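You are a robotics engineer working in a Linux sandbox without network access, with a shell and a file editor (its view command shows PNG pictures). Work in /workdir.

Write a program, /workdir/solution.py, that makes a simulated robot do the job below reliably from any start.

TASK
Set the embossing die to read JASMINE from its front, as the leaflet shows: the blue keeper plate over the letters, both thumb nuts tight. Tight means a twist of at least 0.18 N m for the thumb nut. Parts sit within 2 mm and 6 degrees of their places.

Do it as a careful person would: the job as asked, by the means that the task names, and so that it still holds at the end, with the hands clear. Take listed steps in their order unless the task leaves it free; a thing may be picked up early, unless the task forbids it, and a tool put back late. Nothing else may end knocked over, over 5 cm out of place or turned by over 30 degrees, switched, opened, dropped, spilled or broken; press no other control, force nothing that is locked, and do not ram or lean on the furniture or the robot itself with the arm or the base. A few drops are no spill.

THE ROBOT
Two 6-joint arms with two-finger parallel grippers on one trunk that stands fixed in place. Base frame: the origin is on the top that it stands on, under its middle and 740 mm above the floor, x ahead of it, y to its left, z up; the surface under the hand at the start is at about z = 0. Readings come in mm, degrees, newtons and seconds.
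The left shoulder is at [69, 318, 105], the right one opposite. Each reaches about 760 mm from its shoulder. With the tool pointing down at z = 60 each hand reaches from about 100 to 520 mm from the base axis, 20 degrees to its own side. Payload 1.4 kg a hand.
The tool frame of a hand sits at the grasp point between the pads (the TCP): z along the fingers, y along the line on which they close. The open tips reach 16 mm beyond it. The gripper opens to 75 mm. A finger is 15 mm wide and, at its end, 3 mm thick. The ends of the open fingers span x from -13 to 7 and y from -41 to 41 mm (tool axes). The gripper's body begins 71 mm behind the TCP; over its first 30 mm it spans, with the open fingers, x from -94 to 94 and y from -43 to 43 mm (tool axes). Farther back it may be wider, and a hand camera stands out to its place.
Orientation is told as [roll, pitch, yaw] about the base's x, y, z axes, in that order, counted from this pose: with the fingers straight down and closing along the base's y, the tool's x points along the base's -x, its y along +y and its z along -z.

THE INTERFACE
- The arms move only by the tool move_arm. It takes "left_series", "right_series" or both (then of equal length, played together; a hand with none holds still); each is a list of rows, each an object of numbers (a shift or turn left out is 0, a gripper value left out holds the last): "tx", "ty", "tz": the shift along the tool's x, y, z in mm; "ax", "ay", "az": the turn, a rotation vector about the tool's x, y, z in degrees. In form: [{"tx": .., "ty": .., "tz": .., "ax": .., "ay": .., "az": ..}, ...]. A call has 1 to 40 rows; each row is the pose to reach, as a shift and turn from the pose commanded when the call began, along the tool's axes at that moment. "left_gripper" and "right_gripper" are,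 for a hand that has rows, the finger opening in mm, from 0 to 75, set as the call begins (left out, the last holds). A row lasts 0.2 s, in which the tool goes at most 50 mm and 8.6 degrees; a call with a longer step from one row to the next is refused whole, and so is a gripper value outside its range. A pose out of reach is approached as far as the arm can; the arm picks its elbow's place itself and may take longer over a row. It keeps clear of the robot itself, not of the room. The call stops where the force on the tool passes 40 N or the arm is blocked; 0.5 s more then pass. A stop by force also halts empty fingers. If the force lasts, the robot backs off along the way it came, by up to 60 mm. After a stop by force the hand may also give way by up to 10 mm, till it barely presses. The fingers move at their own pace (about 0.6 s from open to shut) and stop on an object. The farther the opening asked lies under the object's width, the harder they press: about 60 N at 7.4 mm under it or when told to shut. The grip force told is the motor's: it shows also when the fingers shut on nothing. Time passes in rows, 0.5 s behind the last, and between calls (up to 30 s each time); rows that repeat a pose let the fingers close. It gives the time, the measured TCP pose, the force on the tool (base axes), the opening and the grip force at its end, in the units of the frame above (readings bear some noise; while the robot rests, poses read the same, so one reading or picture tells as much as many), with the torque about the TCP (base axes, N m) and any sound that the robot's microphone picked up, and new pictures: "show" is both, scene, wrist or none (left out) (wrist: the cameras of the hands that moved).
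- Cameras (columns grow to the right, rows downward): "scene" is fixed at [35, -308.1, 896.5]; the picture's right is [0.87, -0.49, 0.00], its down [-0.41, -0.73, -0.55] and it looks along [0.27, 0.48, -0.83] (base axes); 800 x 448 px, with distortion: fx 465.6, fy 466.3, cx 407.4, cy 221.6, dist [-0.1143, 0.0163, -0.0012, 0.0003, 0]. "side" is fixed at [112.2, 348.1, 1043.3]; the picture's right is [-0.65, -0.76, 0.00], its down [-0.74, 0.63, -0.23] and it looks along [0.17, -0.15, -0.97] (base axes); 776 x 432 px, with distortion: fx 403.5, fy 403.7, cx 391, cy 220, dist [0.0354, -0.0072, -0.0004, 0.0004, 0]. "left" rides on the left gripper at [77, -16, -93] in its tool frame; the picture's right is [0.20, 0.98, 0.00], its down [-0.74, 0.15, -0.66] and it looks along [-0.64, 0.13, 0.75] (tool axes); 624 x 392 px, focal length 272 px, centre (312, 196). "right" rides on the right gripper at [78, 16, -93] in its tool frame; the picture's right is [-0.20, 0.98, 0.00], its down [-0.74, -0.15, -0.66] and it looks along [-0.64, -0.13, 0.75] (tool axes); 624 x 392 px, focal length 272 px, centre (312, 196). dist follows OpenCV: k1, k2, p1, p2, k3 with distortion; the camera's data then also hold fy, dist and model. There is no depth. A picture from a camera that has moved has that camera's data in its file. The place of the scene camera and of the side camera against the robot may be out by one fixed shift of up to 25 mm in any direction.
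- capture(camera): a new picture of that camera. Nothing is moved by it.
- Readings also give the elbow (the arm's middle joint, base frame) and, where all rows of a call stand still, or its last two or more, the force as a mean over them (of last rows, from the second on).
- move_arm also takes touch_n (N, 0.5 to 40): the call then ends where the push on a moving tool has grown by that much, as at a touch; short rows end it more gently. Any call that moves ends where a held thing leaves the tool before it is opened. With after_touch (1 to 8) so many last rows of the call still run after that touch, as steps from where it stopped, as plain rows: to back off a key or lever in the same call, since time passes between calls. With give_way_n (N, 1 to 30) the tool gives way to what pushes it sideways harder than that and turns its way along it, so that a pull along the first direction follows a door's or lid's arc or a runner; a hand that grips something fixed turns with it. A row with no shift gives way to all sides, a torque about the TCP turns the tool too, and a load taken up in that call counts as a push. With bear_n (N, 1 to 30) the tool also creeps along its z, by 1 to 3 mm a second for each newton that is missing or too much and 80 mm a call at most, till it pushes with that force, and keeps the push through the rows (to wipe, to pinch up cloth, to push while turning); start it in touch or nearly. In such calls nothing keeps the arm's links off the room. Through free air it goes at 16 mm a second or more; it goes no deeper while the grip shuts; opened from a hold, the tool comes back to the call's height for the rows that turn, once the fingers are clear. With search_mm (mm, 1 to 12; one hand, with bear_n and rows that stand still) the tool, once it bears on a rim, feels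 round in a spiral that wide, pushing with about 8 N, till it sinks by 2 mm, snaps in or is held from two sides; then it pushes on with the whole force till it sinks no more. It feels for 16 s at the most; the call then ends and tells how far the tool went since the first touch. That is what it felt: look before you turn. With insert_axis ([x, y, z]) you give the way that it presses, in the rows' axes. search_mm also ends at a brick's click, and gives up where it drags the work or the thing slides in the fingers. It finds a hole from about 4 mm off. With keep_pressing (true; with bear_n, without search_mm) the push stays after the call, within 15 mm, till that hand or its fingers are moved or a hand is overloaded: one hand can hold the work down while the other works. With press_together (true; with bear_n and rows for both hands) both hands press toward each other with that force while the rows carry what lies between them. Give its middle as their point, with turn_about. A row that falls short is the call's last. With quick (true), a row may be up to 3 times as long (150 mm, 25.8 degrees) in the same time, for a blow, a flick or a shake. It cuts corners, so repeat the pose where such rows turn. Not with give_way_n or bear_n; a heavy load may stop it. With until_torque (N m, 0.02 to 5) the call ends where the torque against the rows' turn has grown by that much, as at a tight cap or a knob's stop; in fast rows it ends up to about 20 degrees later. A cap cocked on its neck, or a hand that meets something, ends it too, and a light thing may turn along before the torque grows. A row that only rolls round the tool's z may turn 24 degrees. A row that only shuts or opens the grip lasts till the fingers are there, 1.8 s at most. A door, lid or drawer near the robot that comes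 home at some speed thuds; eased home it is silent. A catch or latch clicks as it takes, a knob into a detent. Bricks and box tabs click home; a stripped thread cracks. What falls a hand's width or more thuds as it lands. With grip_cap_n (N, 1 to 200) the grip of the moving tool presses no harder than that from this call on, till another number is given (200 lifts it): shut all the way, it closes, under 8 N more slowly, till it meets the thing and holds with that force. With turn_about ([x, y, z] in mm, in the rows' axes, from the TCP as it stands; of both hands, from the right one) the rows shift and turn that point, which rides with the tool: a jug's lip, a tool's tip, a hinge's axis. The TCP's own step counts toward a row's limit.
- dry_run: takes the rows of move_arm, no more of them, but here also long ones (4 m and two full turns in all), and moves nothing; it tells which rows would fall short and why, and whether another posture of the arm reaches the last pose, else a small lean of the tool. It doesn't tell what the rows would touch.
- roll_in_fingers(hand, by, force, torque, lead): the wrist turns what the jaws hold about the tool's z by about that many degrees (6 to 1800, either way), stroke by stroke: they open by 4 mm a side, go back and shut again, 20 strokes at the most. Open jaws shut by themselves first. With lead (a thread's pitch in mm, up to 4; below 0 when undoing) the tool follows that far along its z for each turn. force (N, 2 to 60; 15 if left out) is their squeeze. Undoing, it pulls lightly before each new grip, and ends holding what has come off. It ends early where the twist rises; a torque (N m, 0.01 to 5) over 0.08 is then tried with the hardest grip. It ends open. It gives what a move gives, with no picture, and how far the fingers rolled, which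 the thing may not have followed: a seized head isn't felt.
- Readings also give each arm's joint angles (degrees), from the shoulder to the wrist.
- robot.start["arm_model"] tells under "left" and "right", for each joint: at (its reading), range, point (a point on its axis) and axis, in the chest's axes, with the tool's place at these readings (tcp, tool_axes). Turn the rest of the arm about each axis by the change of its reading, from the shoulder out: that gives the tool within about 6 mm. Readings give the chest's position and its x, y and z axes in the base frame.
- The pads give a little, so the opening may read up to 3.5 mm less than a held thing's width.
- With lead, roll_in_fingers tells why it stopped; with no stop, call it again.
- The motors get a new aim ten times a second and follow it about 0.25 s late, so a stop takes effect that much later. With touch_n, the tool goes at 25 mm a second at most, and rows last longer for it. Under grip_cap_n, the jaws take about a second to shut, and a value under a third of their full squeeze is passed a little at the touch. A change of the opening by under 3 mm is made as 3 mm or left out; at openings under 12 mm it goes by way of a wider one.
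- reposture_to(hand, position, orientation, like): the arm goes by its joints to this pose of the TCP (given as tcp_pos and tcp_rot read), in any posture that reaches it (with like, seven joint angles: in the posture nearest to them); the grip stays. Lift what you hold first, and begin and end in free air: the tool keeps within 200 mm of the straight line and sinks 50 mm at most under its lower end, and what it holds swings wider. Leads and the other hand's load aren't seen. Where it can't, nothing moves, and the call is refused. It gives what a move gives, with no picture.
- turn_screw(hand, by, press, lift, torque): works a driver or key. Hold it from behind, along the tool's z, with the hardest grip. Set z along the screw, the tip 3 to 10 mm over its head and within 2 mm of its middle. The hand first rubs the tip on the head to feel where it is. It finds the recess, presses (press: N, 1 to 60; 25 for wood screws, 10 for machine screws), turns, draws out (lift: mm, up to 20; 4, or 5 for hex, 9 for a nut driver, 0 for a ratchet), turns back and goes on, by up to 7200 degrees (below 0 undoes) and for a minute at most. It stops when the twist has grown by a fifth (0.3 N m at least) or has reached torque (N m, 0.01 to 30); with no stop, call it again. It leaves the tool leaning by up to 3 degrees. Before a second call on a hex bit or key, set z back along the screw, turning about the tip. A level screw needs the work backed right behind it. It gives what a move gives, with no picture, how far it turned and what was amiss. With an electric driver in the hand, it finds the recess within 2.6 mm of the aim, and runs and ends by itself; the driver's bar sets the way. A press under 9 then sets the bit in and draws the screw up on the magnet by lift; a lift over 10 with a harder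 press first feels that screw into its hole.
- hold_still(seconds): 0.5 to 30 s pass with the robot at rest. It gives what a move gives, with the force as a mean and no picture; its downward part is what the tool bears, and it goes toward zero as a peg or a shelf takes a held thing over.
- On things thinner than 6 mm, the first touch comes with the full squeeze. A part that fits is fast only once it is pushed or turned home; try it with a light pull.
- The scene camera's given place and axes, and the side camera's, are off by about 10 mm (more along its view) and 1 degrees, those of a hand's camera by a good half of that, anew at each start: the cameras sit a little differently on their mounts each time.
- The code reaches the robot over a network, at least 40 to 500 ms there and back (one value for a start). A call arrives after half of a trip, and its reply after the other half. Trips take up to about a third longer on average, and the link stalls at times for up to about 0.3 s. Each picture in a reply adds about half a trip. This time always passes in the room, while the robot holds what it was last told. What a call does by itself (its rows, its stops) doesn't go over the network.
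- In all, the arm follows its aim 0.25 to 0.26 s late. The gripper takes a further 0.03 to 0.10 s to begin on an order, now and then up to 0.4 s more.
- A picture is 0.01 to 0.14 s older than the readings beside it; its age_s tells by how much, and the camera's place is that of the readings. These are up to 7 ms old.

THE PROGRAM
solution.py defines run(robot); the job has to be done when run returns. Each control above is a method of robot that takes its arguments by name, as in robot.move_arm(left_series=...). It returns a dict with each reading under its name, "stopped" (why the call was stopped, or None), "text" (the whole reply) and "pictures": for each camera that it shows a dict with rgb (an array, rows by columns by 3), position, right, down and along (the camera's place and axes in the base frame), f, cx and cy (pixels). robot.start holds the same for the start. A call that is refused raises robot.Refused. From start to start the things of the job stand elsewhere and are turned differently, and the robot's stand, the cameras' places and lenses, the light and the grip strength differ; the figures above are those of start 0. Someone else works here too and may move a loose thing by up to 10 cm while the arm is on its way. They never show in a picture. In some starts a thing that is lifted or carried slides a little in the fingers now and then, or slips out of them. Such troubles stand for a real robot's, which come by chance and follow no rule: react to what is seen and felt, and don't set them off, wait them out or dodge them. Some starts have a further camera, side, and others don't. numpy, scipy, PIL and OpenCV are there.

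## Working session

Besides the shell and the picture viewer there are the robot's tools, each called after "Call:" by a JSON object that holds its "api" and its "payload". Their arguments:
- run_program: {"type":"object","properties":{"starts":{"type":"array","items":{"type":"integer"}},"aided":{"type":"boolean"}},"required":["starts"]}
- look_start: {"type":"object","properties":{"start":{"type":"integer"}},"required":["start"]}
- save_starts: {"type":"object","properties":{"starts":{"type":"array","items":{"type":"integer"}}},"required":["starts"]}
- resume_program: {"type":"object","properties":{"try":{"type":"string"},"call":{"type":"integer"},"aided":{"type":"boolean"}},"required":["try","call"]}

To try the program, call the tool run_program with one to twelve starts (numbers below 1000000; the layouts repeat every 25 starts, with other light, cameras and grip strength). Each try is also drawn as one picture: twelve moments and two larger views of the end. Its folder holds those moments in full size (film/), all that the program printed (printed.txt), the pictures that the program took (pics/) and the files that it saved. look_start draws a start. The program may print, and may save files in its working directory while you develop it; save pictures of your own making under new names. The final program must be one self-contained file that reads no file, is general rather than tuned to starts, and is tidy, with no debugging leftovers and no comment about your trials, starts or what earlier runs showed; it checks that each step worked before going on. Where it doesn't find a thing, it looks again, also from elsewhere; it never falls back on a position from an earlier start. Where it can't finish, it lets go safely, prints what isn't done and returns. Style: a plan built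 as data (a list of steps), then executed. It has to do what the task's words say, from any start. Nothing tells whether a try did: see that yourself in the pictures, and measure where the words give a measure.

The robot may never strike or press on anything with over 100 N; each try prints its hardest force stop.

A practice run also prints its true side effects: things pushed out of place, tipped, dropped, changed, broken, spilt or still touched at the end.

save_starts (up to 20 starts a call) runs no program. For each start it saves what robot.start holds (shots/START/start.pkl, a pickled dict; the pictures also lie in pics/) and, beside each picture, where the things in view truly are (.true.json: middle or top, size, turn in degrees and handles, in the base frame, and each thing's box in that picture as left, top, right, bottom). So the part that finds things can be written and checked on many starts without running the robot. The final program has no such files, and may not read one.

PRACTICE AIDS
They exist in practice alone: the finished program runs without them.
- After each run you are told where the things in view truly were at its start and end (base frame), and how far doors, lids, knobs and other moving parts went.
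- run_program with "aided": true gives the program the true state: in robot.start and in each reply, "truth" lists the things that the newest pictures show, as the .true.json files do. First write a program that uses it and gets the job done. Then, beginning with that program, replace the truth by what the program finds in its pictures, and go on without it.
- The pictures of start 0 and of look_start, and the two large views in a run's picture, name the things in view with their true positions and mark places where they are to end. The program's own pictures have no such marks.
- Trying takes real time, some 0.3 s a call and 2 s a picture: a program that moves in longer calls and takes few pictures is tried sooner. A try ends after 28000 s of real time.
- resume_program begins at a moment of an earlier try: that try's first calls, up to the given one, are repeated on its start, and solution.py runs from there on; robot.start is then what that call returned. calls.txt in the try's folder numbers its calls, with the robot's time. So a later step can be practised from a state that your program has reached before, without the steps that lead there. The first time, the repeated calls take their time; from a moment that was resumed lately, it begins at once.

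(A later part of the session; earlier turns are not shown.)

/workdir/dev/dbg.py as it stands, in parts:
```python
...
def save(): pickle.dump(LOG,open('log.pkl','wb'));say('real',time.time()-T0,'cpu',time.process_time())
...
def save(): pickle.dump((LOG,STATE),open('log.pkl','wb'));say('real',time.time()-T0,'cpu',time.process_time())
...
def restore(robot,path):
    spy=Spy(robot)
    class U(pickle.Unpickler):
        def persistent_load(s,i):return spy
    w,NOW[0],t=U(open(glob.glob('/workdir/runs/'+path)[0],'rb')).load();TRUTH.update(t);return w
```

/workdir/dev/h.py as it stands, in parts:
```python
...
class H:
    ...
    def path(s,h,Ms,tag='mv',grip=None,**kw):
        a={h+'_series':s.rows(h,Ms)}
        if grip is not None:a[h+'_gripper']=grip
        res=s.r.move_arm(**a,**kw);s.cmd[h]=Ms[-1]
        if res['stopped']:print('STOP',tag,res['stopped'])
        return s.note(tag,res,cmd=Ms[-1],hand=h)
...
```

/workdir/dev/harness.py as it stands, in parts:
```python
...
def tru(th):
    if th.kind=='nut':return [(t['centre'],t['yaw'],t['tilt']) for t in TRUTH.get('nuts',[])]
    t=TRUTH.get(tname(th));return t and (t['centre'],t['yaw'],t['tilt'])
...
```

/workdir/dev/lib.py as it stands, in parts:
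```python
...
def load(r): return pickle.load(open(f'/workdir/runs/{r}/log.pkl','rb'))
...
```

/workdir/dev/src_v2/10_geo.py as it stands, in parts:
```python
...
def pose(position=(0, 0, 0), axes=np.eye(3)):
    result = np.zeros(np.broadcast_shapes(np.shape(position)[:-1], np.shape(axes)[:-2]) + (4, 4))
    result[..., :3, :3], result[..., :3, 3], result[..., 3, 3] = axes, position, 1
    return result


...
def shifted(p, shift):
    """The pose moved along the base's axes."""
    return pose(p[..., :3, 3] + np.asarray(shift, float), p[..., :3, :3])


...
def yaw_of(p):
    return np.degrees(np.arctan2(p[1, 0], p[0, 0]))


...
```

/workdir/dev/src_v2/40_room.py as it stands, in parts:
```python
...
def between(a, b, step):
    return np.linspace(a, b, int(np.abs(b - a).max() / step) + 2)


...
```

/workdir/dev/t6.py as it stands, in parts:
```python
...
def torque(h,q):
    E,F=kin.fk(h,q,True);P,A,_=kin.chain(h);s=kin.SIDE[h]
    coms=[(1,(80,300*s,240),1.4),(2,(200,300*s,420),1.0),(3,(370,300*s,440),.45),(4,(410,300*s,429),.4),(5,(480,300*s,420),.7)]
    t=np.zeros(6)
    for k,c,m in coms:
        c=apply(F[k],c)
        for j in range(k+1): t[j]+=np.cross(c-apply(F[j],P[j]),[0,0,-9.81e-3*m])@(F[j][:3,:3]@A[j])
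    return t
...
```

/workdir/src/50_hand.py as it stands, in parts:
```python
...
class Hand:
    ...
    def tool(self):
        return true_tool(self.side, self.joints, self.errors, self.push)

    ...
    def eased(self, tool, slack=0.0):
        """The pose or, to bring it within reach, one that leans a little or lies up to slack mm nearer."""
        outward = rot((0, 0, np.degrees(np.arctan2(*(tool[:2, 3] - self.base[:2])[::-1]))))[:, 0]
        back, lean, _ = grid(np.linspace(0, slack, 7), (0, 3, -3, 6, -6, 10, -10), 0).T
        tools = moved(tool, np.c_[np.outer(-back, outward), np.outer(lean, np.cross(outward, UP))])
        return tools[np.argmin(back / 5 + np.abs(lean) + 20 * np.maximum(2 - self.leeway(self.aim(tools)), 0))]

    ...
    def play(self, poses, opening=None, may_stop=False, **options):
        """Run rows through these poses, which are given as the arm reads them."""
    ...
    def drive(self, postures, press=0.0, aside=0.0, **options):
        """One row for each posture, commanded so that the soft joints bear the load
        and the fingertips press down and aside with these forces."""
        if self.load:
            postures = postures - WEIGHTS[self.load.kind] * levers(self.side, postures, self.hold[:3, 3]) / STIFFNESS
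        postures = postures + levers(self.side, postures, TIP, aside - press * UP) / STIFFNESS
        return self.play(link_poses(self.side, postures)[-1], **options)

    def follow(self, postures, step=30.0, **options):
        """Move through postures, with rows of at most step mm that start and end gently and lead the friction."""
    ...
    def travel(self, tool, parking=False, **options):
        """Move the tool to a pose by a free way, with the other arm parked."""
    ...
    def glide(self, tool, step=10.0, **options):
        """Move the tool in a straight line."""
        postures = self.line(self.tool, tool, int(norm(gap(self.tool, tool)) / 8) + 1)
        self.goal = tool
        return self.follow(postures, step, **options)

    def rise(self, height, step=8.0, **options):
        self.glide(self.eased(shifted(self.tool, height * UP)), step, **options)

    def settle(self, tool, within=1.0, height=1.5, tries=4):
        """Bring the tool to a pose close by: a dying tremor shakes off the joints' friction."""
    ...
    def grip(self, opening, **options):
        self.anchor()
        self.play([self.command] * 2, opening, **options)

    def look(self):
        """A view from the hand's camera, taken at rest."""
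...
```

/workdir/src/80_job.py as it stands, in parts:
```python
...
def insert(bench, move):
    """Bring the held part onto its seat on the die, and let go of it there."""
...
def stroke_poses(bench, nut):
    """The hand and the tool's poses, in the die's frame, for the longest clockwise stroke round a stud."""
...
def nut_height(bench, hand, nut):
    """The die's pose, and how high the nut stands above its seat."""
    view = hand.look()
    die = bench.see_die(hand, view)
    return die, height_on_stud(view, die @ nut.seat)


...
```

Call:
{"api": "run_program", "payload": {"starts": [107,116,133,140,142,128], "aided": true}}

```text
start 107: the program ran to its end; ended at 2227 s after 694 calls; force stops 0; side effects: none; picture: runs/058_start107/film.png
truly, at the start (base frame, mm): letter j block middle [347.0, 45.0, 19.0], turned 29.0 degrees; letter a block middle [305.0, 22.0, 19.0], turned 29.0 degrees; letter s block middle [320.0, 94.0, 19.0], turned 29.0 degrees; letter m block middle [194.0, 24.0, 19.0], turned 29.0 degrees; letter i block middle [278.0, 71.0, 19.0], turned 29.0 degrees; letter n block middle [178.0, -48.0, 19.0], turned 29.0 degrees; letter e block middle [221.0, -25.0, 19.0], turned 29.0 degrees; keeper plate middle [670.0, 86.0, 18.0], turned -25.0 degrees; thumb nut middle [616.0, -133.0, 9.0], turned 114.0 degrees; thumb nut middle [708.0, -97.0, 9.0], turned -178.0 degrees; leaflet middle [617.0, 300.0, 133.0], turned -5.0 degrees; letter l block middle [236.0, 48.0, 19.0], turned 29.0 degrees; letter tray middle [249.0, 23.0, 7.0], turned 29.0 degrees; letter o block middle [263.0, -2.0, 19.0], turned 29.0 degrees; plate rest middle [670.0, 86.0, 7.0], turned -25.0 degrees; letter t block middle [152.0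, 1.0, 19.0], turned 29.0 degrees
truly, at the end (base frame, mm): letter j block middle [460.0, -40.0, 29.0], turned 1.0 degrees; letter a block middle [480.0, -40.0, 29.0], turned 1.0 degrees; letter s block middle [500.0, -40.0, 29.0], turned 1.0 degrees; letter m block middle [520.0, -40.0, 29.0], turned 1.0 degrees; letter i block middle [540.0, -40.0, 29.0], turned 1.0 degrees; letter n block middle [560.0, -40.0, 29.0], turned 1.0 degrees; letter e block middle [580.0, -40.0, 29.0], turned 1.0 degrees; keeper plate middle [519.0, -41.0, 28.0], turned 0.0 degrees; thumb nut middle [626.0, -40.0, 41.0], turned 121.0 degrees; thumb nut middle [414.0, -40.0, 41.0], turned 176.0 degrees

start 116: the program ran to its end; ended at 932 s after 325 calls; force stops 0; side effects: none; picture: runs/058_start116/film.png
truly, at the start (base frame, mm): letter j block middle [361.0, 297.0, 19.0], turned -145.0 degrees; letter a block middle [401.0, 324.0, 19.0], turned -145.0 degrees; letter s block middle [393.0, 251.0, 19.0], turned -145.0 degrees; letter m block middle [512.0, 332.0, 19.0], turned -145.0 degrees; letter i block middle [433.0, 278.0, 19.0], turned -145.0 degrees; letter n block middle [520.0, 406.0, 19.0], turned -145.0 degrees; letter e block middle [480.0, 378.0, 19.0], turned -145.0 degrees; keeper plate middle [16.0, -133.0, 18.0], turned -137.0 degrees; thumb nut middle [41.0, 153.0, 9.0], turned -92.0 degrees; thumb nut middle [-135.0, 9.0, 9.0], turned -51.0 degrees; letter o block middle [441.0, 351.0, 19.0], turned -145.0 degrees; letter l block middle [472.0, 305.0, 19.0], turned -145.0 degrees; letter tray middle [456.0, 328.0, 7.0], turned -145.0 degrees; letter t block middle [551.0, 360.0, 19.0], turned -145.0 degrees; leaflet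 middle [444.0, 7.0, 133.0], turned -137.0 degrees; plate rest middle [16.0, -133.0, 7.0], turned -137.0 degrees
truly, at the end (base frame, mm): letter j block middle [212.0, 198.0, 29.0], turned -135.0 degrees; letter a block middle [198.0, 184.0, 29.0], turned -135.0 degrees; letter s block middle [184.0, 169.0, 29.0], turned -135.0 degrees; letter m block middle [170.0, 156.0, 29.0], turned -135.0 degrees; letter i block middle [155.0, 141.0, 29.0], turned -135.0 degrees; letter n block middle [141.0, 127.0, 29.0], turned -135.0 degrees; letter e block middle [127.0, 113.0, 29.0], turned -135.0 degrees; keeper plate middle [170.0, 156.0, 28.0], turned -135.0 degrees; thumb nut middle [245.0, 231.0, 41.0], turned -51.0 degrees; thumb nut middle [-145.0, 254.0, 9.0], turned -29.0 degrees; plate rest middle [16.0, -133.0, 7.0], turned -137.0 degrees
trouble with 'fasten nut 2': the left arm was stopped: stopped in row 12 (left hand): the held thing left the tool; the commanded pose is now the measured one
    y = _reconstruct(x, memo, *rv)
    if hasattr(y, '__setstate__'):
       ~~~~~~~^^^^^^^^^^^^^^^^^^^
  File "/workdir/dev/dbg.py", line 15, in __getattr__
    f=getattr(s.r,n)
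              ^^^
  File "/workdir/dev/dbg.py", line 15, in __getattr__
    f=getattr(s.r,n)
              ^^^
  File "/workdir/dev/dbg.py", line 15, in __getattr__
    f=getattr(s.r,n)
              ^^^
  [Previous line repeated 964 more times]
RecursionError: maximum recursion depth exceeded

start 133: the program ran to its end; ended at 2004 s after 608 calls; force stops 0; side effects: none; picture: runs/058_start133/film.png
truly, at the start (base frame, mm): letter j block middle [334.0, 61.0, 19.0], turned 14.0 degrees; letter a block middle [288.0, 50.0, 19.0], turned 14.0 degrees; letter s block middle [321.0, 116.0, 19.0], turned 14.0 degrees; letter m block middle [181.0, 81.0, 19.0], turned 14.0 degrees; letter i block middle [274.0, 104.0, 19.0], turned 14.0 degrees; letter n block middle [148.0, 15.0, 19.0], turned 14.0 degrees; letter e block middle [194.0, 27.0, 19.0], turned 14.0 degrees; keeper plate middle [752.0, 102.0, 18.0], turned -25.0 degrees; thumb nut middle [768.0, -14.0, 9.0], turned -86.0 degrees; thumb nut middle [732.0, -84.0, 9.0], turned -15.0 degrees; leaflet middle [552.0, 311.0, 133.0], turned -5.0 degrees; letter l block middle [227.0, 93.0, 19.0], turned 14.0 degrees; letter tray middle [234.0, 65.0, 7.0], turned 14.0 degrees; letter o block middle [241.0, 38.0, 19.0], turned 14.0 degrees; letter t block middle [134.0, 70.0, 19.0], turned 14.0 degrees; plate rest middle [752.0, 102.0, 7.0], turned -25.0 degrees
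truly, at the end (base frame, mm): letter j block middle [460.0, -40.0, 29.0], turned 0.0 degrees; letter a block middle [480.0, -40.0, 29.0], turned 0.0 degrees; letter s block middle [500.0, -40.0, 29.0], turned 0.0 degrees; letter m block middle [520.0, -40.0, 29.0], turned 0.0 degrees; letter i block middle [540.0, -40.0, 29.0], turned 0.0 degrees; letter n block middle [560.0, -40.0, 29.0], turned 0.0 degrees; letter e block middle [580.0, -40.0, 29.0], turned 0.0 degrees; keeper plate middle [520.0, -40.0, 28.0], turned 0.0 degrees; thumb nut middle [414.0, -40.0, 41.0], turned 168.0 degrees; thumb nut middle [626.0, -40.0, 41.0], turned -23.0 degrees

start 140: the program ran to its end; ended at 1888 s after 540 calls; force stops 0; side effects: none; picture: runs/058_start140/film.png
truly, at the start (base frame, mm): letter j block middle [344.0, 99.0, 19.0], turned 16.0 degrees; letter a block middle [298.0, 86.0, 19.0], turned 16.0 degrees; letter s block middle [329.0, 153.0, 19.0], turned 16.0 degrees; letter m block middle [190.0, 113.0, 19.0], turned 16.0 degrees; letter i block middle [282.0, 140.0, 19.0], turned 16.0 degrees; letter n block middle [159.0, 46.0, 19.0], turned 16.0 degrees; letter e block middle [205.0, 60.0, 19.0], turned 16.0 degrees; keeper plate middle [698.0, 144.0, 18.0], turned 18.0 degrees; thumb nut middle [651.0, -105.0, 9.0], turned -131.0 degrees; thumb nut middle [671.0, -41.0, 9.0], turned 47.0 degrees; leaflet middle [403.0, 357.0, 133.0], turned -7.0 degrees; letter l block middle [236.0, 126.0, 19.0], turned 16.0 degrees; letter tray middle [244.0, 100.0, 7.0], turned 16.0 degrees; letter o block middle [251.0, 73.0, 19.0], turned 16.0 degrees; letter t block middle [144.0, 100.0, 19.0], turned 16.0 degrees; plate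 rest middle [698.0, 144.0, 7.0], turned 18.0 degrees
truly, at the end (base frame, mm): letter j block middle [410.0, 10.0, 29.0], turned 1.0 degrees; letter a block middle [430.0, 10.0, 29.0], turned 1.0 degrees; letter s block middle [450.0, 10.0, 29.0], turned 0.0 degrees; letter m block middle [470.0, 10.0, 29.0], turned 0.0 degrees; letter i block middle [490.0, 10.0, 29.0], turned -1.0 degrees; letter n block middle [510.0, 10.0, 29.0], turned 0.0 degrees; letter e block middle [530.0, 10.0, 29.0], turned -1.0 degrees; keeper plate middle [469.0, 10.0, 28.0], turned 0.0 degrees; thumb nut middle [576.0, 10.0, 41.0], turned -124.0 degrees; thumb nut middle [364.0, 10.0, 41.0], turned 103.0 degrees; leaflet middle [403.0, 357.0, 133.0], turned -7.0 degrees

start 142: the program ran to its end; ended at 1946 s after 643 calls; force stops 0; side effects: none; picture: runs/058_start142/film.png
truly, at the start (base frame, mm): letter j block middle [322.0, 46.0, 19.0], turned 21.0 degrees; letter a block middle [277.0, 29.0, 19.0], turned 21.0 degrees; letter s block middle [301.0, 98.0, 19.0], turned 21.0 degrees; letter m block middle [167.0, 46.0, 19.0], turned 21.0 degrees; letter i block middle [257.0, 81.0, 19.0], turned 21.0 degrees; letter n block middle [143.0, -24.0, 19.0], turned 21.0 degrees; letter e block middle [188.0, -7.0, 19.0], turned 21.0 degrees; keeper plate middle [688.0, 97.0, 18.0], turned -17.0 degrees; thumb nut middle [726.0, -39.0, 9.0], turned -113.0 degrees; thumb nut middle [730.0, -131.0, 9.0], turned -2.0 degrees; leaflet middle [559.0, 317.0, 133.0], turned 5.0 degrees; letter l block middle [212.0, 63.0, 19.0], turned 21.0 degrees; letter tray middle [222.0, 37.0, 7.0], turned 21.0 degrees; letter o block middle [232.0, 11.0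, 19.0], turned 21.0 degrees; plate rest middle [688.0, 97.0, 7.0], turned -17.0 degrees; letter t block middle [123.0, 28.0, 19.0], turned 21.0 degrees
truly, at the end (base frame, mm): letter j block middle [460.0, -40.0, 29.0], turned 0.0 degrees; letter a block middle [480.0, -40.0, 29.0], turned 0.0 degrees; letter s block middle [500.0, -40.0, 29.0], turned 1.0 degrees; letter m block middle [520.0, -40.0, 29.0], turned 1.0 degrees; letter i block middle [540.0, -40.0, 29.0], turned 0.0 degrees; letter n block middle [560.0, -40.0, 29.0], turned 1.0 degrees; letter e block middle [580.0, -40.0, 29.0], turned 0.0 degrees; keeper plate middle [520.0, -40.0, 28.0], turned 0.0 degrees; thumb nut middle [414.0, -40.0, 41.0], turned -107.0 degrees; thumb nut middle [626.0, -40.0, 41.0], turned 37.0 degrees; leaflet middle [559.0, 317.0, 133.0], turned 5.0 degrees; letter l block middle [212.0, 63.0, 19.0], turned 21.0 degrees

start 128: the program ran to its end; ended at 652 s after 203 calls; force stops 0; side effects: none; picture: runs/058_start128/film.png
truly, at the start (base frame, mm): letter j block middle [368.0, 95.0, 19.0], turned 25.0 degrees; letter a block middle [325.0, 75.0, 19.0], turned 25.0 degrees; letter s block middle [345.0, 146.0, 19.0], turned 25.0 degrees; letter m block middle [214.0, 85.0, 19.0], turned 25.0 degrees; letter i block middle [301.0, 126.0, 19.0], turned 25.0 degrees; letter n block middle [194.0, 14.0, 19.0], turned 25.0 degrees; letter e block middle [238.0, 34.0, 19.0], turned 25.0 degrees; keeper plate middle [748.0, 125.0, 18.0], turned 31.0 degrees; thumb nut middle [592.0, 88.0, 9.0], turned 104.0 degrees; thumb nut middle [774.0, -104.0, 9.0], turned 26.0 degrees; leaflet middle [555.0, 333.0, 133.0], turned -1.0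 degrees; letter l block middle [258.0, 105.0, 19.0], turned 25.0 degrees; letter tray middle [270.0, 80.0, 7.0], turned 25.0 degrees; letter o block middle [281.0, 54.0, 19.0], turned 25.0 degrees; letter t block middle [171.0, 65.0, 19.0], turned 25.0 degrees; plate rest middle [748.0, 125.0, 7.0], turned 31.0 degrees
truly, at the end (base frame, mm): letter j block middle [368.0, 95.0, 19.0], turned 25.0 degrees; letter a block middle [325.0, 75.0, 19.0], turned 25.0 degrees; letter s block middle [345.0, 146.0, 19.0], turned 25.0 degrees; letter m block middle [295.0, 96.0, 19.0], turned 16.0 degrees; letter i block middle [540.0, -40.0, 29.0], turned 0.0 degrees; letter n block middle [560.0, -40.0, 29.0], turned 0.0 degrees; letter e block middle [580.0, -40.0, 29.0], turned 0.0 degrees; keeper plate middle [614.0, -280.0, 4.0], turned 5.0 degrees; thumb nut middle [514.0, 95.0, 9.0], turned 107.0 degrees; thumb nut middle [516.0, -197.0, 9.0], turned 27.0 degrees; letter o block middle [281.0, 54.0, 19.0], turned 25.0 degrees; letter tray middle [270.0, 80.0, 7.0], turned 25.0 degrees; letter l block middle [258.0, 105.0, 19.0], turned 25.0 degrees; letter t block middle [171.0, 65.0, 19.0], turned 25.0 degrees; leaflet middle [555.0, 333.0, 133.0], turned -1.0 degrees; plate rest middle [738.0, 121.0, 7.0], turned 31.0 degrees
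trouble with 'set the letter M': the right arm was stopped: stopped in row 8 (right hand): the held thing left the tool; the commanded pose is now the measured one
    y = _reconstruct(x, memo, *rv)
    if hasattr(y, '__setstate__'):
       ~~~~~~~^^^^^^^^^^^^^^^^^^^
  File "/workdir/dev/dbg.py", line 15, in __getattr__
    f=getattr(s.r,n)
              ^^^
  File "/workdir/dev/dbg.py", line 15, in __getattr__
    f=getattr(s.r,n)
              ^^^
  File "/workdir/dev/dbg.py", line 15, in __getattr__
    f=getattr(s.r,n)
              ^^^
  [Previous line repeated 965 more times]
RecursionError: maximum recursion depth exceeded
```

```bash
cd /workdir && grep -n "copy" src/*.py | head; sed -i "s/^    FALL.append((NOW\[0\],copy.deepcopy.*$/    pass/" dev/harness.py; cat dev/sumry.py | head -30; python3 dev/sumry.py 058; cd dev; python3 t74.py 058
```

```text
src/10_geo.py:2:import copy
src/30_view.py:9:    Its softened copy has glare as a fourth colour."""
src/32_edges.py:87:    result = samples.copy()
src/50_hand.py:112:        limits = JOINT_LIMITS.copy()
src/50_hand.py:313:        self.mount = mount if share > 0.4 else self.told_mount.copy()
src/65_fallen.py:45:    view = copy.deepcopy(view)
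src/70_bench.py:309:        last = thing.pose[:3, 3].copy()
# one-screen summary of runs: python3 dev/sumry.py 036
import sys,glob,re
for d in sorted(glob.glob(f'/workdir/runs/{sys.argv[1]}*')):
    o=[];t=0
    for l in open(d+'/out.txt'):
        m=re.match(r'\[(\d+)\|(\d+)s\] (.*)',l)
        if not m:continue
        n,t,x=m.groups()
        if x.startswith('====='):o.append(f"\n  {n}|{t} {x.split()[1][:5]} {x.split()[-1]}:" if len(sys.argv)>2 else f" |{n} {x.split()[-1]}")
        elif x.startswith('move'):w=x.split();k=w.index('tilt');o.append(' '+w[k-3][0]+w[k+1]+('' if 'final' in x else '>'))
        elif x.startswith('work_in'):o.append('+' if 'True' in x else '-')
        elif x.startswith('rub'):o.append('~')
        elif x.startswith('spot') and 'NONE' in x:o.append('?')
        elif x.startswith('again NONE'):o.append('a?')
        elif x.startswith('die') and 'NONE' in x:o.append('d?')
        elif x.startswith('strokes'):o.append(' ['+x[8:]+']')
        elif x.startswith('nut height'):o.append(' h'+(x.split()[2][:4]))
        elif x.startswith('STOPPED'):o.append('T' if 'torque grew' in x else f' !!{n}{x[16:110]}')
        elif x.startswith('trouble'):o.append(f' !!{n}'+x.split("':")[1])
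        elif x.startswith(('NOT','Trace')):o.append(' '+x[:40])
    print(d.split('/')[-1],t+'s',''.join(o))
058_start107 2227s  |0 front |43 nuts |59 parts l44> r66> |117 E r38+ |139 N r35+ |161 I r30+ |182 M r30+ |203 S r24+ |223 A r24+ |245 J r24+ |265 word |267 plate r30~+ |288 1 r20~~-+ [right 190 10] h7.83T h5.52T h4.44 h1.93 h-0.5TT |402 2 r45+ [right 50 45] h7.47 h5.64 h2.88 h0.39T h-0.1TT |691 hands
058_start116 932s  |0 front |48 nuts |61 parts |61 E l8+ |83 N l8+ |104 I l8+ |123 M l8+ |147 S l8+ |164 A l8+ |184 J l8+ |200 word |202 plate l8+ |225 1 l0+ [left 250 0] h7.37 h4.84 h2.46T h0.03TT |309 2 l34 !!318 stopped in row 12 (left hand): the held thing left the tool; the commanded pose is now the me !!318 the left arm was stopped: stopped in row 12 (left hand): the held thing left the tool; the commanded pose is now the measured one l134> Traceback (most recent call last):
058_start128 651s  |0 front |44 nuts |60 parts r66> l34>?? r66> |119 E r35+ |143 N r30+ |163 I r30+ |189 M r24 !!198 stopped in row 8 (right hand): the held thing left the tool; the commanded pose is now the me !!198 the right arm was stopped: stopped in row 8 (right hand): the held thing left the tool; the commanded pose is now the measured one Traceback (most recent call last):
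058_start133 2004s  |0 front |45 nuts |63 parts r66> r66> r66> |131 E r35+ |147 N r0> r30+ |183 I r30+ |202 M r24+ |221 S r24+ |241 A r16+ |259 J r16+ |279 word |282 plate r24+ |301 1 r0+ [right 235 0] h7.49 h4.43T h3.47T h3.36 h0.08T h0.93T h-0.5TT |422 2 r45~+ [right 85 45] h7.31 h5.19 h2.65Td? hNoneT h0.18TT |606 hands
058_start140 1888s  |0 front |43 nuts |59 parts r66>? r66> |97 J r16+ |116 A r16+ |135 S l16+ |153 M l24+ |174 I l24+ |192 N r0> l30+ |230 E l30+ |250 word |252 plate r24+ |276 1 r10+ [left 235 0] h7.06 h5.17 h2.83T h-0.0T h-0.1TT |377 2 r45+ [left 105 45] h6.57 h5.28 h2.94T h1.64T h1.16T h0.26TT |539 hands
058_start142 1946s  |0 front |42 nuts |59 parts r66> r66> l66> |129 E r35+ |146 N r0> r35~+ |180 I r30~+ |202 M l8> r24+ |240 S r24~~-+ |277 A r24~+ |302 J r16+ |321 word |324 plate r24~+ |354 1 r10+ [right 220 10] h7.25 h3.89 h0.83T h0.62TT |442 2 r45~+ [right 75 45] h7.16 h5.54 h3.21 h0.82T h-0.1TT |641 hands
058_start107 108 nut r obl   24 lag   1.2 tilt 63 jump [1.5 0.7 3.8] w 11.2 
058_start128 70 nut r obl    8 lag   1.7 tilt 69 jump [1.7 1.  4.7] w 11.5 
058_start128 109 plate r obl  -21 lag  -0.5 tilt 68 jump [ 9.1  2.4 31.3] w 9.0 
058_start133 75 nut r obl   20 lag   2.5 tilt 69 jump [2.5 0.4 4.2] w 11.4 
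058_start133 99 nut r obl    5 lag   0.8 tilt 69 jump [2.1 0.2 4.2] w 11.4 
058_start133 122 plate r obl  -21 lag   0.1 tilt 68 jump [ 6.5  7.7 35.3] w 8.6 
058_start140 70 nut r obl  -12 lag  -1.4 tilt 65 jump [2.6 0.2 4.4] w 11.5 
058_start140 88 plate r obl  -19 lag  -2.6 tilt 64 jump [ 7.4  6.1 19.6] w 11.5 
058_start142 72 nut r obl   22 lag   2.4 tilt 66 jump [3.2 1.2 5.5] w 11.2 
058_start142 98 nut r obl   15 lag   2.0 tilt 65 jump [2.3 0.7 4.6] w 11.5 
```

```bash
cd /workdir && for s in 107 133 140 142; do echo $s; grep -E "play|nut height" runs/058_start$s/out.txt | tail -5 | cut -c1-210; done; sed -n '/fetch the far/,/set the/p' runs/058_start128/out.txt | cut -c1-200
```

```text
107
[679|2192s] nut height -0.18536469999290972 0.53 0.19 0.18 0.18 0.11 [([626.0, -40.0, 41.0], 128.0, 0), ([414.0, -40.0, 41.0], 176.0, 0)]
[682|2200s] play 2 0 None w 27.9 59.1 [-0.16 -0.04  0.  ] [1.  0.  1.7] 
[683|2202s] play 16 None stopped in row 4 (right hand): the torque grew by the amount asked; the commanded pose is now the measured one w 27.9 58.2 [ 0.01  0.1  -0.04] [-1.3  0.  -1.8] right joints allow a turn
[687|2208s] play 2 0 None w 27.7 59.2 [ 0.02 -0.01 -0.01] [-4.  -1.4 -0.4] 
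[688|2209s] play 16 None stopped in row 3 (right hand): the torque grew by the amount asked; the commanded pose is now the measured one w 27.7 58.7 [ 0.05  0.13 -0.03] [-2.1 -1.3 -1.8] right joints allow a turn
133
[594|1971s] nut height 0.1801575121597665 0.77 0.75 0.10 0.17 0.17 [([414.0, -40.0, 41.0], 168.0, 0), ([626.0, -40.0, 41.0], -22.0, 0)]
[597|1981s] play 2 0 None w 27.7 57.0 [-0.02  0.04 -0.08] [ 4.2  3.  -0.3] 
[598|1982s] play 19 None stopped in row 3 (right hand): the torque grew by the amount asked; the commanded pose is now the measured one w 27.7 57.1 [ 0.   -0.11 -0.13] [-0.4 -0.1  0.6] right joints allow a turn
[602|1987s] play 2 0 None w 27.6 56.9 [-0.07 -0.15 -0.1 ] [1.  0.9 0.2] 
[603|1988s] play 19 None stopped in row 3 (right hand): the torque grew by the amount asked; the commanded pose is now the measured one w 27.6 56.7 [-0.06 -0.24 -0.15] [-0.6  0.8  0.3] right joints allow a turn
140
[527|1856s] nut height 0.26011687496422553 0.64 0.65 0.22 0.23 0.23 [([576.0, 10.0, 41.0], -119.0, 0), ([364.0, 10.0, 41.0], 103.0, 0)]
[530|1865s] play 2 0 None w 27.6 51.3 [-0.16  0.03 -0.13] [ 1.4  0.  -0.4] 
[531|1867s] play 22 None stopped in row 4 (left hand): the torque grew by the amount asked; the commanded pose is now the measured one w 27.6 51.2 [ 0.04 -0.09 -0.03] [ 1.7 -0.9  1.7] left joints allow a turn a
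[535|1873s] play 2 0 None w 28.0 50.5 [-0.05 -0.05 -0.11] [ 0.1 -0.8  0.3] 
[536|1875s] play 22 None stopped in row 4 (left hand): the torque grew by the amount asked; the commanded pose is now the measured one w 27.6 50.8 [ 0.01 -0.09 -0.05] [ 1.4 -0.2  1.1] left joints allow a turn a
142
[629|1914s] nut height -0.18284422888905993 0.70 0.19 0.17 0.21 0.17 [([414.0, -40.0, 41.0], -107.0, 0), ([626.0, -40.0, 41.0], 45.0, 0)]
[632|1923s] play 2 0 None w 28.2 49.9 [-0.03 -0.02  0.09] [-4.9 -2.3 -0.1] 
[633|1925s] play 16 None stopped in row 5 (right hand): the torque grew by the amount asked; the commanded pose is now the measured one w 28.2 49.9 [0.05 0.21 0.04] [-1.4 -1.3 -0.9] right joints allow a turn ab
[637|1931s] play 2 0 None w 27.9 49.7 [-0.26 -0.1  -0.16] [2.3 1.3 1.8] 
[638|1932s] play 16 None stopped in row 3 (right hand): the torque grew by the amount asked; the commanded pose is now the measured one w 27.9 50.0 [ 0.03 -0.01  0.02] [-5.3 -2.7 -2.2] right joints allow a turn
[60|208s] ===== fetch the far parts
[60|208s] move nut right cost 6.7 tilt 66 spot [ 510. -220.    0.] 0 rim True
[62|222s] spot r nut 20 [-5.18 -2.99  0.44 -0.02  0.26 -0.  ] 0.89 64 [ 772. -132.    0.] 0 [([592.0, 88.0, 9.0], 104.0, 0), ([774.0, -104.0, 9.0], 26.0, 0)]
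[65|226s] again [-0.66 -1.72  0.24  0.05 -0.18 -0.  ] 0.34 22
[69|238s] play 1 None None w 22.0 0.0 [-0.02  0.08 -0.02] [0.9 0.4 2. ] 
[70|239s] play 2 0 None w 11.5 53.0 [0.03 0.02 0.  ] [-0.4 -0.2  2.2] 
[78|259s] set down nut lean 0 [ 510. -220.    0.]
[80|265s] spot r nut 150 [ 0.55  4.41 -4.14 -0.61  0.72  0.02] 0.89 64 [ 511. -216.    0.] 0 [([592.0, 88.0, 9.0], 104.0, 0), ([516.0, -197.0, 9.0], 27.0, 0)]
[80|265s] move nut left cost 4.7 tilt 34 spot [ 390. -160.    0.] -30 rim False
[84|290s] spot l nut 20 NONE 0.00 0 [598.  70.   0.] 0 [([524.0, 94.0, 9.0], 106.0, 0), ([516.0, -197.0, 9.0], 27.0, 0)]
[88|300s] spot l nut 20 NONE 0.00 0 [598.  70.   0.] 0 [([524.0, 94.0, 9.0], 106.0, 0), ([516.0, -197.0, 9.0], 27.0, 0)]
[90|306s] spot l nut 150 [-69.42   7.98  -1.64   0.07   0.68   0.01] 0.91 69 [528.  78.   0.] 0 [([524.0, 94.0, 9.0], 106.0, 0), ([516.0, -197.0, 9.0], 27.0, 0)]
[90|306s] move plate right cost 8.7 tilt 66 spot [ 600.  -310.    12.5] 0 rim True
[94|331s] spot r plate 20 [-2.77 -6.42 -0.31  0.11 -0.2  -0.34] 0.81 307 [752.  97.  14.] 28 ([748.0, 125.0, 18.0], 31.0, 0)
[99|343s] again [-0.44  0.93 -0.69  0.06 -0.03  0.04] 0.86 314
[101|348s] again [-0.86  1.   -1.81 -0.03  0.11 -0.  ] 0.80 289
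[104|356s] again [ 0.88 -1.47  0.93  0.08 -0.02  0.04] 0.81 293
[108|368s] play 1 None None w 28.4 0.2 [-0.02  0.12 -0.05] [4.4 5.  2.1] 
[109|369s] play 2 0 None w 9.0 53.0 [ 0.24 -0.84 -0.09] [-0.8 -0.5  3.3] 
[117|400s] set down plate lean 0 [ 600.  -310.    12.5]
[119|405s] spot r plate 150 [ 5.78  5.74  0.83  0.14 -0.01  2.56] 0.69 319 [ 606. -304.    0.] 3 ([614.0, -280.0, 4.0], 5.0, 0)
[119|405s] done: fetch the far parts
[119|405s] ===== set the letter E
```

```bash
cd /workdir; cat > solution.py <<'E'
import sys;sys.path.insert(0,'/workdir/dev')
from harness import *
def run(robot):
    try:
        b,_=restore(robot,'058_start133/ck_clear*')
        for nut in sorted(b.all('nut'),key=lambda n:-n.seat[0,3]):
            h,tools=lib.stroke_poses(b,nut);at=len(tools)//3
            h.travel(h.eased(shifted(b.die.pose@tools[at],30*UP)),opening=42)
            die,_=lib.nut_height(b,h,nut);h.glide(die@tools[at],6)
            for lim in (0.12,0.18,0.24,0.3,0.36,0.44,0.52):
                h.follow(np.array([h.joints,h.aim(die@tools[at])]));h.grip(0)
                P=h.aim(die@tools[at:at+5])
                rows=np.vstack([between(a,c,0.6)[1:] for a,c in zip(P,P[1:])])[:40]
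                y0=yaw_of(h.tool);s=h.drive(rows,may_stop=True,until_torque=lim);y1=yaw_of(h.tool)
                h.grip(42);h.look();print(lim,(s or '')[:20],round(y1-y0,1),[t[1] for t in tru(nut)])
            h.rise(40)
    finally:save()
E
ls runs/058_start133/ck_clear*; grep "clear" runs/058_start133/out.txt; awk '$2>1985' runs/058_start133/calls.txt
```

```text
runs/058_start133/ck_clearhands_606.pkl
[606|1995s] ===== clear the hands
[608|2004s] done: clear the hands
601 1985.6 s move_arm
602 1987.0 s move_arm
603 1988.4 s move_arm
604 1989.5 s reposture_to
605 1990.9 s move_arm
606 1994.9 s move_arm
607 1998.4 s move_arm
608 2003.8 s move_arm
```

Call:
{"api": "resume_program", "payload": {"try": "058_start133", "call": 606, "aided": true}}

```text
start 133: the program ran to its end; ended at 2198 s after 91 calls; force stops 0; side effects: none; picture: runs/059_start133/film.png
truly, at the start (base frame, mm): letter j block middle [334.0, 61.0, 19.0], turned 14.0 degrees; letter a block middle [288.0, 50.0, 19.0], turned 14.0 degrees; letter s block middle [321.0, 116.0, 19.0], turned 14.0 degrees; letter m block middle [181.0, 81.0, 19.0], turned 14.0 degrees; letter i block middle [274.0, 104.0, 19.0], turned 14.0 degrees; letter n block middle [148.0, 15.0, 19.0], turned 14.0 degrees; letter e block middle [194.0, 27.0, 19.0], turned 14.0 degrees; keeper plate middle [752.0, 102.0, 18.0], turned -25.0 degrees; thumb nut middle [768.0, -14.0, 9.0], turned -86.0 degrees; thumb nut middle [732.0, -84.0, 9.0], turned -15.0 degrees; leaflet middle [552.0, 311.0, 133.0], turned -5.0 degrees; letter l block middle [227.0, 93.0, 19.0], turned 14.0 degrees; letter tray middle [234.0, 65.0, 7.0], turned 14.0 degrees; letter o block middle [241.0, 38.0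, 19.0], turned 14.0 degrees; letter t block middle [134.0, 70.0, 19.0], turned 14.0 degrees; plate rest middle [752.0, 102.0, 7.0], turned -25.0 degrees
truly, at the end (base frame, mm): letter j block middle [460.0, -40.0, 29.0], turned 0.0 degrees; letter a block middle [480.0, -40.0, 29.0], turned 0.0 degrees; letter s block middle [500.0, -40.0, 29.0], turned 0.0 degrees; letter m block middle [520.0, -40.0, 29.0], turned 0.0 degrees; letter i block middle [540.0, -40.0, 29.0], turned 0.0 degrees; letter n block middle [560.0, -40.0, 29.0], turned 0.0 degrees; letter e block middle [580.0, -40.0, 29.0], turned 0.0 degrees; keeper plate middle [520.0, -40.0, 28.0], turned 0.0 degrees; thumb nut middle [414.0, -40.0, 41.0], turned 148.0 degrees; thumb nut middle [626.0, -40.0, 41.0], turned -31.0 degrees; letter o block middle [241.0, 38.0, 19.0], turned 14.0 degrees; letter tray middle [234.0, 66.0, 7.0], turned 14.0 degrees; letter l block middle [227.0, 93.0, 19.0], turned 14.0 degrees; letter t block middle [134.0, 70.0, 19.0], turned 14.0 degrees; leaflet middle [552.0, 311.0, 133.0], turned -5.0 degrees; plate rest middle [751.0, 102.0, 7.0], turned -26.0 degrees
0.12 stopped in row 9 (ri -1.9 [168.0, -25.0]
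0.18 stopped in row 3 (ri -0.2 [168.0, -25.0]
0.24 stopped in row 4 (ri -0.1 [168.0, -25.0]
0.3 stopped in row 11 (r -3.6 [168.0, -28.0]
0.36 stopped in row 5 (ri -0.3 [168.0, -28.0]
0.44 stopped in row 6 (ri -0.6 [168.0, -28.0]
0.52 stopped in row 10 (r -2.3 [168.0, -31.0]
0.12 stopped in row 3 (ri 0.3 [168.0, -31.0]
0.18 stopped in row 3 (ri 0.0 [168.0, -31.0]
0.24  -17.0 [161.0, -31.0]
0.3 stopped in row 6 (ri 0.1 [160.0, -31.0]
0.36 stopped in row 5 (ri 0.2 [160.0, -31.0]
0.44  -13.6 [148.0, -31.0]
0.52 stopped in row 22 (r -7.7 [148.0, -31.0]
```

```bash
cd /workdir && cat > solution.py <<'E'
import sys;sys.path.insert(0,'/workdir/dev')
from harness import *
def run(robot):
    try:
        b,_=restore(robot,'058_start133/ck_clear*')
        for k,nut in [(1,max(b.all('nut'),key=lambda n:n.seat[0,3])),(0,min(b.all('nut'),key=lambda n:n.seat[0,3]))]:
            h,tools=lib.stroke_poses(b,nut);at=max(0,len(tools)//2-7)
            h.travel(h.eased(shifted(b.die.pose@tools[at+8],30*UP)),opening=42)
            die,_=lib.nut_height(b,h,nut);h.glide(die@tools[at+8],6);h.settle(die@tools[at+8])
            P=h.aim(die@tools[at:at+15])
            def tell(tag):
                h.play([h.command]*2,show='wrist');c=(die@nut.seat)[:3,3]
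                tz=h.torque[2]+np.cross((h.tool[:3,3]-c)/1000,h.force)[2]
                print(tag,'cmd %.1f tool %.1f'%(yaw_of(h.command),yaw_of(h.reading)),'T %.2f %.2f'%(h.torque[2],tz),'nut',tru(nut)[k][1])
            h.grip(0);tell('gripped')
            back=np.vstack([between(a,c,2.5)[1:] for a,c in zip(P[8::-1],P[7::-1])])
            for part in np.array_split(back,8):h.drive(part);tell('back')
            h.grip(42);h.settle(die@tools[at]);h.grip(0);tell('regrip')
            fw=np.vstack([between(a,c,1.3)[1:] for a,c in zip(P,P[1:])])
            for part in np.array_split(fw,28):h.drive(part);tell('fw')
            h.grip(42);h.rise(40)
    finally:save()
E
```

```text
(no output)
```

Call:
{"api": "resume_program", "payload": {"try": "058_start133", "call": 606, "aided": true}}

```text
start 133: the program ran to its end; ended at 2268 s after 174 calls; force stops 0; side effects: none; picture: runs/060_start133/film.png
truly, at the start (base frame, mm): letter j block middle [334.0, 61.0, 19.0], turned 14.0 degrees; letter a block middle [288.0, 50.0, 19.0], turned 14.0 degrees; letter s block middle [321.0, 116.0, 19.0], turned 14.0 degrees; letter m block middle [181.0, 81.0, 19.0], turned 14.0 degrees; letter i block middle [274.0, 104.0, 19.0], turned 14.0 degrees; letter n block middle [148.0, 15.0, 19.0], turned 14.0 degrees; letter e block middle [194.0, 27.0, 19.0], turned 14.0 degrees; keeper plate middle [752.0, 102.0, 18.0], turned -25.0 degrees; thumb nut middle [768.0, -14.0, 9.0], turned -86.0 degrees; thumb nut middle [732.0, -84.0, 9.0], turned -15.0 degrees; leaflet middle [552.0, 311.0, 133.0], turned -5.0 degrees; letter l block middle [227.0, 93.0, 19.0], turned 14.0 degrees; letter tray middle [234.0, 65.0, 7.0], turned 14.0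 degrees; letter o block middle [241.0, 38.0, 19.0], turned 14.0 degrees; letter t block middle [134.0, 70.0, 19.0], turned 14.0 degrees; plate rest middle [752.0, 102.0, 7.0], turned -25.0 degrees
truly, at the end (base frame, mm): letter j block middle [460.0, -40.0, 29.0], turned 0.0 degrees; letter a block middle [480.0, -40.0, 29.0], turned 0.0 degrees; letter s block middle [500.0, -40.0, 29.0], turned 0.0 degrees; letter m block middle [520.0, -40.0, 29.0], turned 0.0 degrees; letter i block middle [540.0, -40.0, 29.0], turned 0.0 degrees; letter n block middle [560.0, -40.0, 29.0], turned 0.0 degrees; letter e block middle [580.0, -40.0, 29.0], turned 0.0 degrees; keeper plate middle [520.0, -40.0, 28.0], turned 0.0 degrees; thumb nut middle [414.0, -40.0, 41.0], turned 150.0 degrees; thumb nut middle [626.0, -40.0, 41.0], turned -39.0 degrees; letter o block middle [241.0, 38.0, 19.0], turned 14.0 degrees; letter tray middle [234.0, 66.0, 7.0], turned 14.0 degrees; letter l block middle [227.0, 93.0, 19.0], turned 14.0 degrees; letter t block middle [134.0, 70.0, 19.0], turned 14.0 degrees; leaflet middle [552.0, 311.0, 133.0], turned -5.0 degrees; plate rest middle [751.0, 102.0, 7.0], turned -26.0 degrees

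fw cmd -166.2 tool -164.1 T 0.31 0.32 nut -24.0
fw cmd -168.9 tool -166.3 T 0.33 0.33 nut -26.0
fw cmd -171.6 tool -168.8 T 0.36 0.36 nut -28.0
fw cmd -174.3 tool -171.2 T 0.38 0.39 nut -29.0
fw cmd -177.0 tool -173.6 T 0.45 0.46 nut -31.0
fw cmd -179.6 tool -176.3 T 0.48 0.50 nut -33.0
fw cmd 177.7 tool -178.4 T 0.54 0.56 nut -35.0
fw cmd 175.0 tool 179.0 T 0.55 0.57 nut -36.0
fw cmd 172.4 tool 176.9 T 0.60 0.62 nut -37.0
fw cmd 169.7 tool 174.2 T 0.57 0.59 nut -38.0
fw cmd 167.4 tool 171.2 T 0.48 0.51 nut -39.0
fw cmd 165.3 tool 168.9 T 0.41 0.39 nut -39.0
fw cmd 163.2 tool 166.4 T 0.38 0.42 nut -39.0
gripped cmd -148.1 tool -148.0 T -0.03 -0.03 nut 168.0
back cmd -143.1 tool -144.6 T -0.16 -0.16 nut 172.0
back cmd -138.1 tool -138.9 T -0.06 -0.06 nut 177.0
back cmd -133.1 tool -134.0 T -0.06 -0.06 nut -178.0
back cmd -128.1 tool -129.2 T -0.01 -0.01 nut -173.0
back cmd -123.1 tool -123.9 T -0.07 -0.07 nut -167.0
back cmd -118.1 tool -119.1 T -0.08 -0.08 nut -163.0
back cmd -113.1 tool -114.0 T -0.08 -0.08 nut -157.0
back cmd -108.1 tool -108.7 T -0.03 -0.03 nut -152.0
regrip cmd -108.1 tool -108.6 T -0.07 -0.06 nut -152.0
fw cmd -110.6 tool -109.9 T 0.07 0.07 nut -153.0
fw cmd -113.1 tool -112.0 T 0.03 0.03 nut -155.0
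fw cmd -115.6 tool -114.8 T 0.10 0.10 nut -158.0
fw cmd -118.1 tool -117.5 T 0.08 0.08 nut -160.0
fw cmd -120.6 tool -119.8 T 0.07 0.07 nut -163.0
fw cmd -123.1 tool -122.2 T 0.09 0.09 nut -165.0
fw cmd -125.6 tool -124.6 T 0.08 0.08 nut -167.0
fw cmd -128.1 tool -127.3 T 0.06 0.07 nut -170.0
fw cmd -130.6 tool -129.9 T 0.07 0.07 nut -173.0
fw cmd -133.1 tool -132.4 T 0.09 0.09 nut -175.0
fw cmd -135.6 tool -134.7 T 0.01 0.01 nut -177.0
fw cmd -138.1 tool -137.3 T 0.08 0.08 nut -180.0
fw cmd -140.6 tool -139.7 T 0.08 0.08 nut 178.0
fw cmd -143.1 tool -142.3 T 0.06 0.06 nut 175.0
fw cmd -145.6 tool -144.4 T 0.14 0.14 nut 173.0
fw cmd -148.1 tool -146.4 T 0.16 0.16 nut 171.0
fw cmd -150.6 tool -148.7 T 0.25 0.25 nut 169.0
fw cmd -153.1 tool -150.8 T 0.31 0.31 nut 167.0
fw cmd -155.6 tool -153.2 T 0.34 0.34 nut 165.0
fw cmd -158.1 tool -155.0 T 0.35 0.35 nut 163.0
fw cmd -160.6 tool -157.5 T 0.40 0.40 nut 161.0
fw cmd -163.1 tool -159.6 T 0.39 0.39 nut 159.0
fw cmd -165.6 tool -161.8 T 0.47 0.47 nut 158.0
fw cmd -168.1 tool -164.1 T 0.53 0.53 nut 156.0
fw cmd -170.6 tool -166.3 T 0.59 0.59 nut 154.0
fw cmd -173.1 tool -168.3 T 0.60 0.60 nut 153.0
fw cmd -175.6 tool -170.5 T 0.61 0.61 nut 151.0
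fw cmd -178.1 tool -172.8 T 0.69 0.69 nut 150.0
```

```bash
cd /workdir
head -27 runs/060_start133/printed.txt; python3 - <<'E'
import pickle,sys
sys.path.insert(0,'/workdir/dev')
from lib import *
LOG,_=pickle.load(open('/workdir/runs/060_start133/log.pkl','rb'))
print({k for n,name,kw,res in LOG for k in res if isinstance(res,dict)} if isinstance(LOG[0][3],dict) else type(LOG[0][3]))
print([n for n,name,kw,res in LOG if 'crack' in str(res) or 'sound' in str(res)][:10])
E
grep -n "def tighten" -B3 -A14 src/80_job.py | head -5; grep -n "until_torque\|TIGHT" src/*.py dev/harness.py
```

```text
gripped cmd -165.1 tool -165.3 T 0.02 0.02 nut -23.0
back cmd -156.7 tool -158.9 T -0.18 -0.19 nut -18.0
back cmd -151.3 tool -153.0 T -0.16 -0.17 nut -12.0
back cmd -145.8 tool -147.2 T -0.10 -0.12 nut -7.0
back cmd -140.4 tool -141.7 T -0.06 -0.07 nut -2.0
back cmd -135.1 tool -136.1 T -0.11 -0.14 nut 2.0
back cmd -129.7 tool -130.3 T -0.08 -0.11 nut 8.0
back cmd -125.3 tool -126.2 T -0.10 -0.13 nut 11.0
back cmd -121.7 tool -122.6 T -0.10 -0.14 nut 15.0
regrip cmd -121.6 tool -121.1 T 0.01 -0.02 nut 15.0
fw cmd -124.9 tool -123.2 T 0.11 0.15 nut 13.0
fw cmd -128.4 tool -126.4 T 0.12 0.14 nut 10.0
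fw cmd -131.0 tool -129.4 T 0.08 0.10 nut 7.0
fw cmd -133.7 tool -132.1 T 0.10 0.13 nut 5.0
fw cmd -136.4 tool -135.0 T 0.08 0.10 nut 3.0
fw cmd -139.1 tool -137.7 T 0.10 0.12 nut 0.0
fw cmd -141.8 tool -140.1 T 0.09 0.10 nut -2.0
fw cmd -144.5 tool -143.6 T 0.10 0.10 nut -5.0
fw cmd -147.2 tool -146.3 T 0.11 0.13 nut -8.0
fw cmd -149.9 tool -149.2 T 0.10 0.11 nut -10.0
fw cmd -152.6 tool -151.6 T 0.14 0.14 nut -12.0
fw cmd -155.3 tool -154.0 T 0.16 0.16 nut -14.0
fw cmd -158.0 tool -156.7 T 0.16 0.16 nut -17.0
fw cmd -160.8 tool -158.9 T 0.19 0.19 nut -19.0
fw cmd -163.5 tool -161.4 T 0.25 0.25 nut -21.0
fw cmd -166.2 tool -164.1 T 0.31 0.32 nut -24.0
fw cmd -168.9 tool -166.3 T 0.33 0.33 nut -26.0
{'left_wrist_torque', 'right_wrist_torque', 'chest position', 'left_wrist_force', 'chest axes', 'right_joint angles', 't', 'left_elbow', 'stopped', 'right_elbow', 'right_mean force', 'left_joint angles', 'left_grip_force', 'right_tcp_pos', 'right_wrist_force', 'right_gripper_width', 'text', 'right_grip_force', 'left_tcp_pos', 'left_mean force', 'left_tcp_rot', 'left_gripper_width', "right joints allow a turn about the tool's z of", 'right_tcp_rot'}
[]
438-    return die, height_on_stud(view, die @ nut.seat)
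439-
440-
441:def tighten(hand, die, tools):
442-    """Turn slowly with the hardest grip; gives whether the nut has resisted as a tight one does."""
src/80_job.py:407:TIGHT, STROKE_GRIP, STROKE_OPENING = 0.3, 24.0, 42.0
src/80_job.py:447:                         may_stop=True, until_torque=TIGHT)
src/80_job.py:463:        stopped = hand.follow(postures, may_stop=True, until_torque=0.15)
dev/harness.py:52:    if 'until_torque' in o or (opening in(0,lib.STROKE_GRIP)) or (len(poses)==1 and 'show' not in o):say('play',len(poses),opening,r,'w',h.width,h.reply[h.side+'_grip_force'],h.torque,h.force,extra(h.reply)[:120] if r else '')
```

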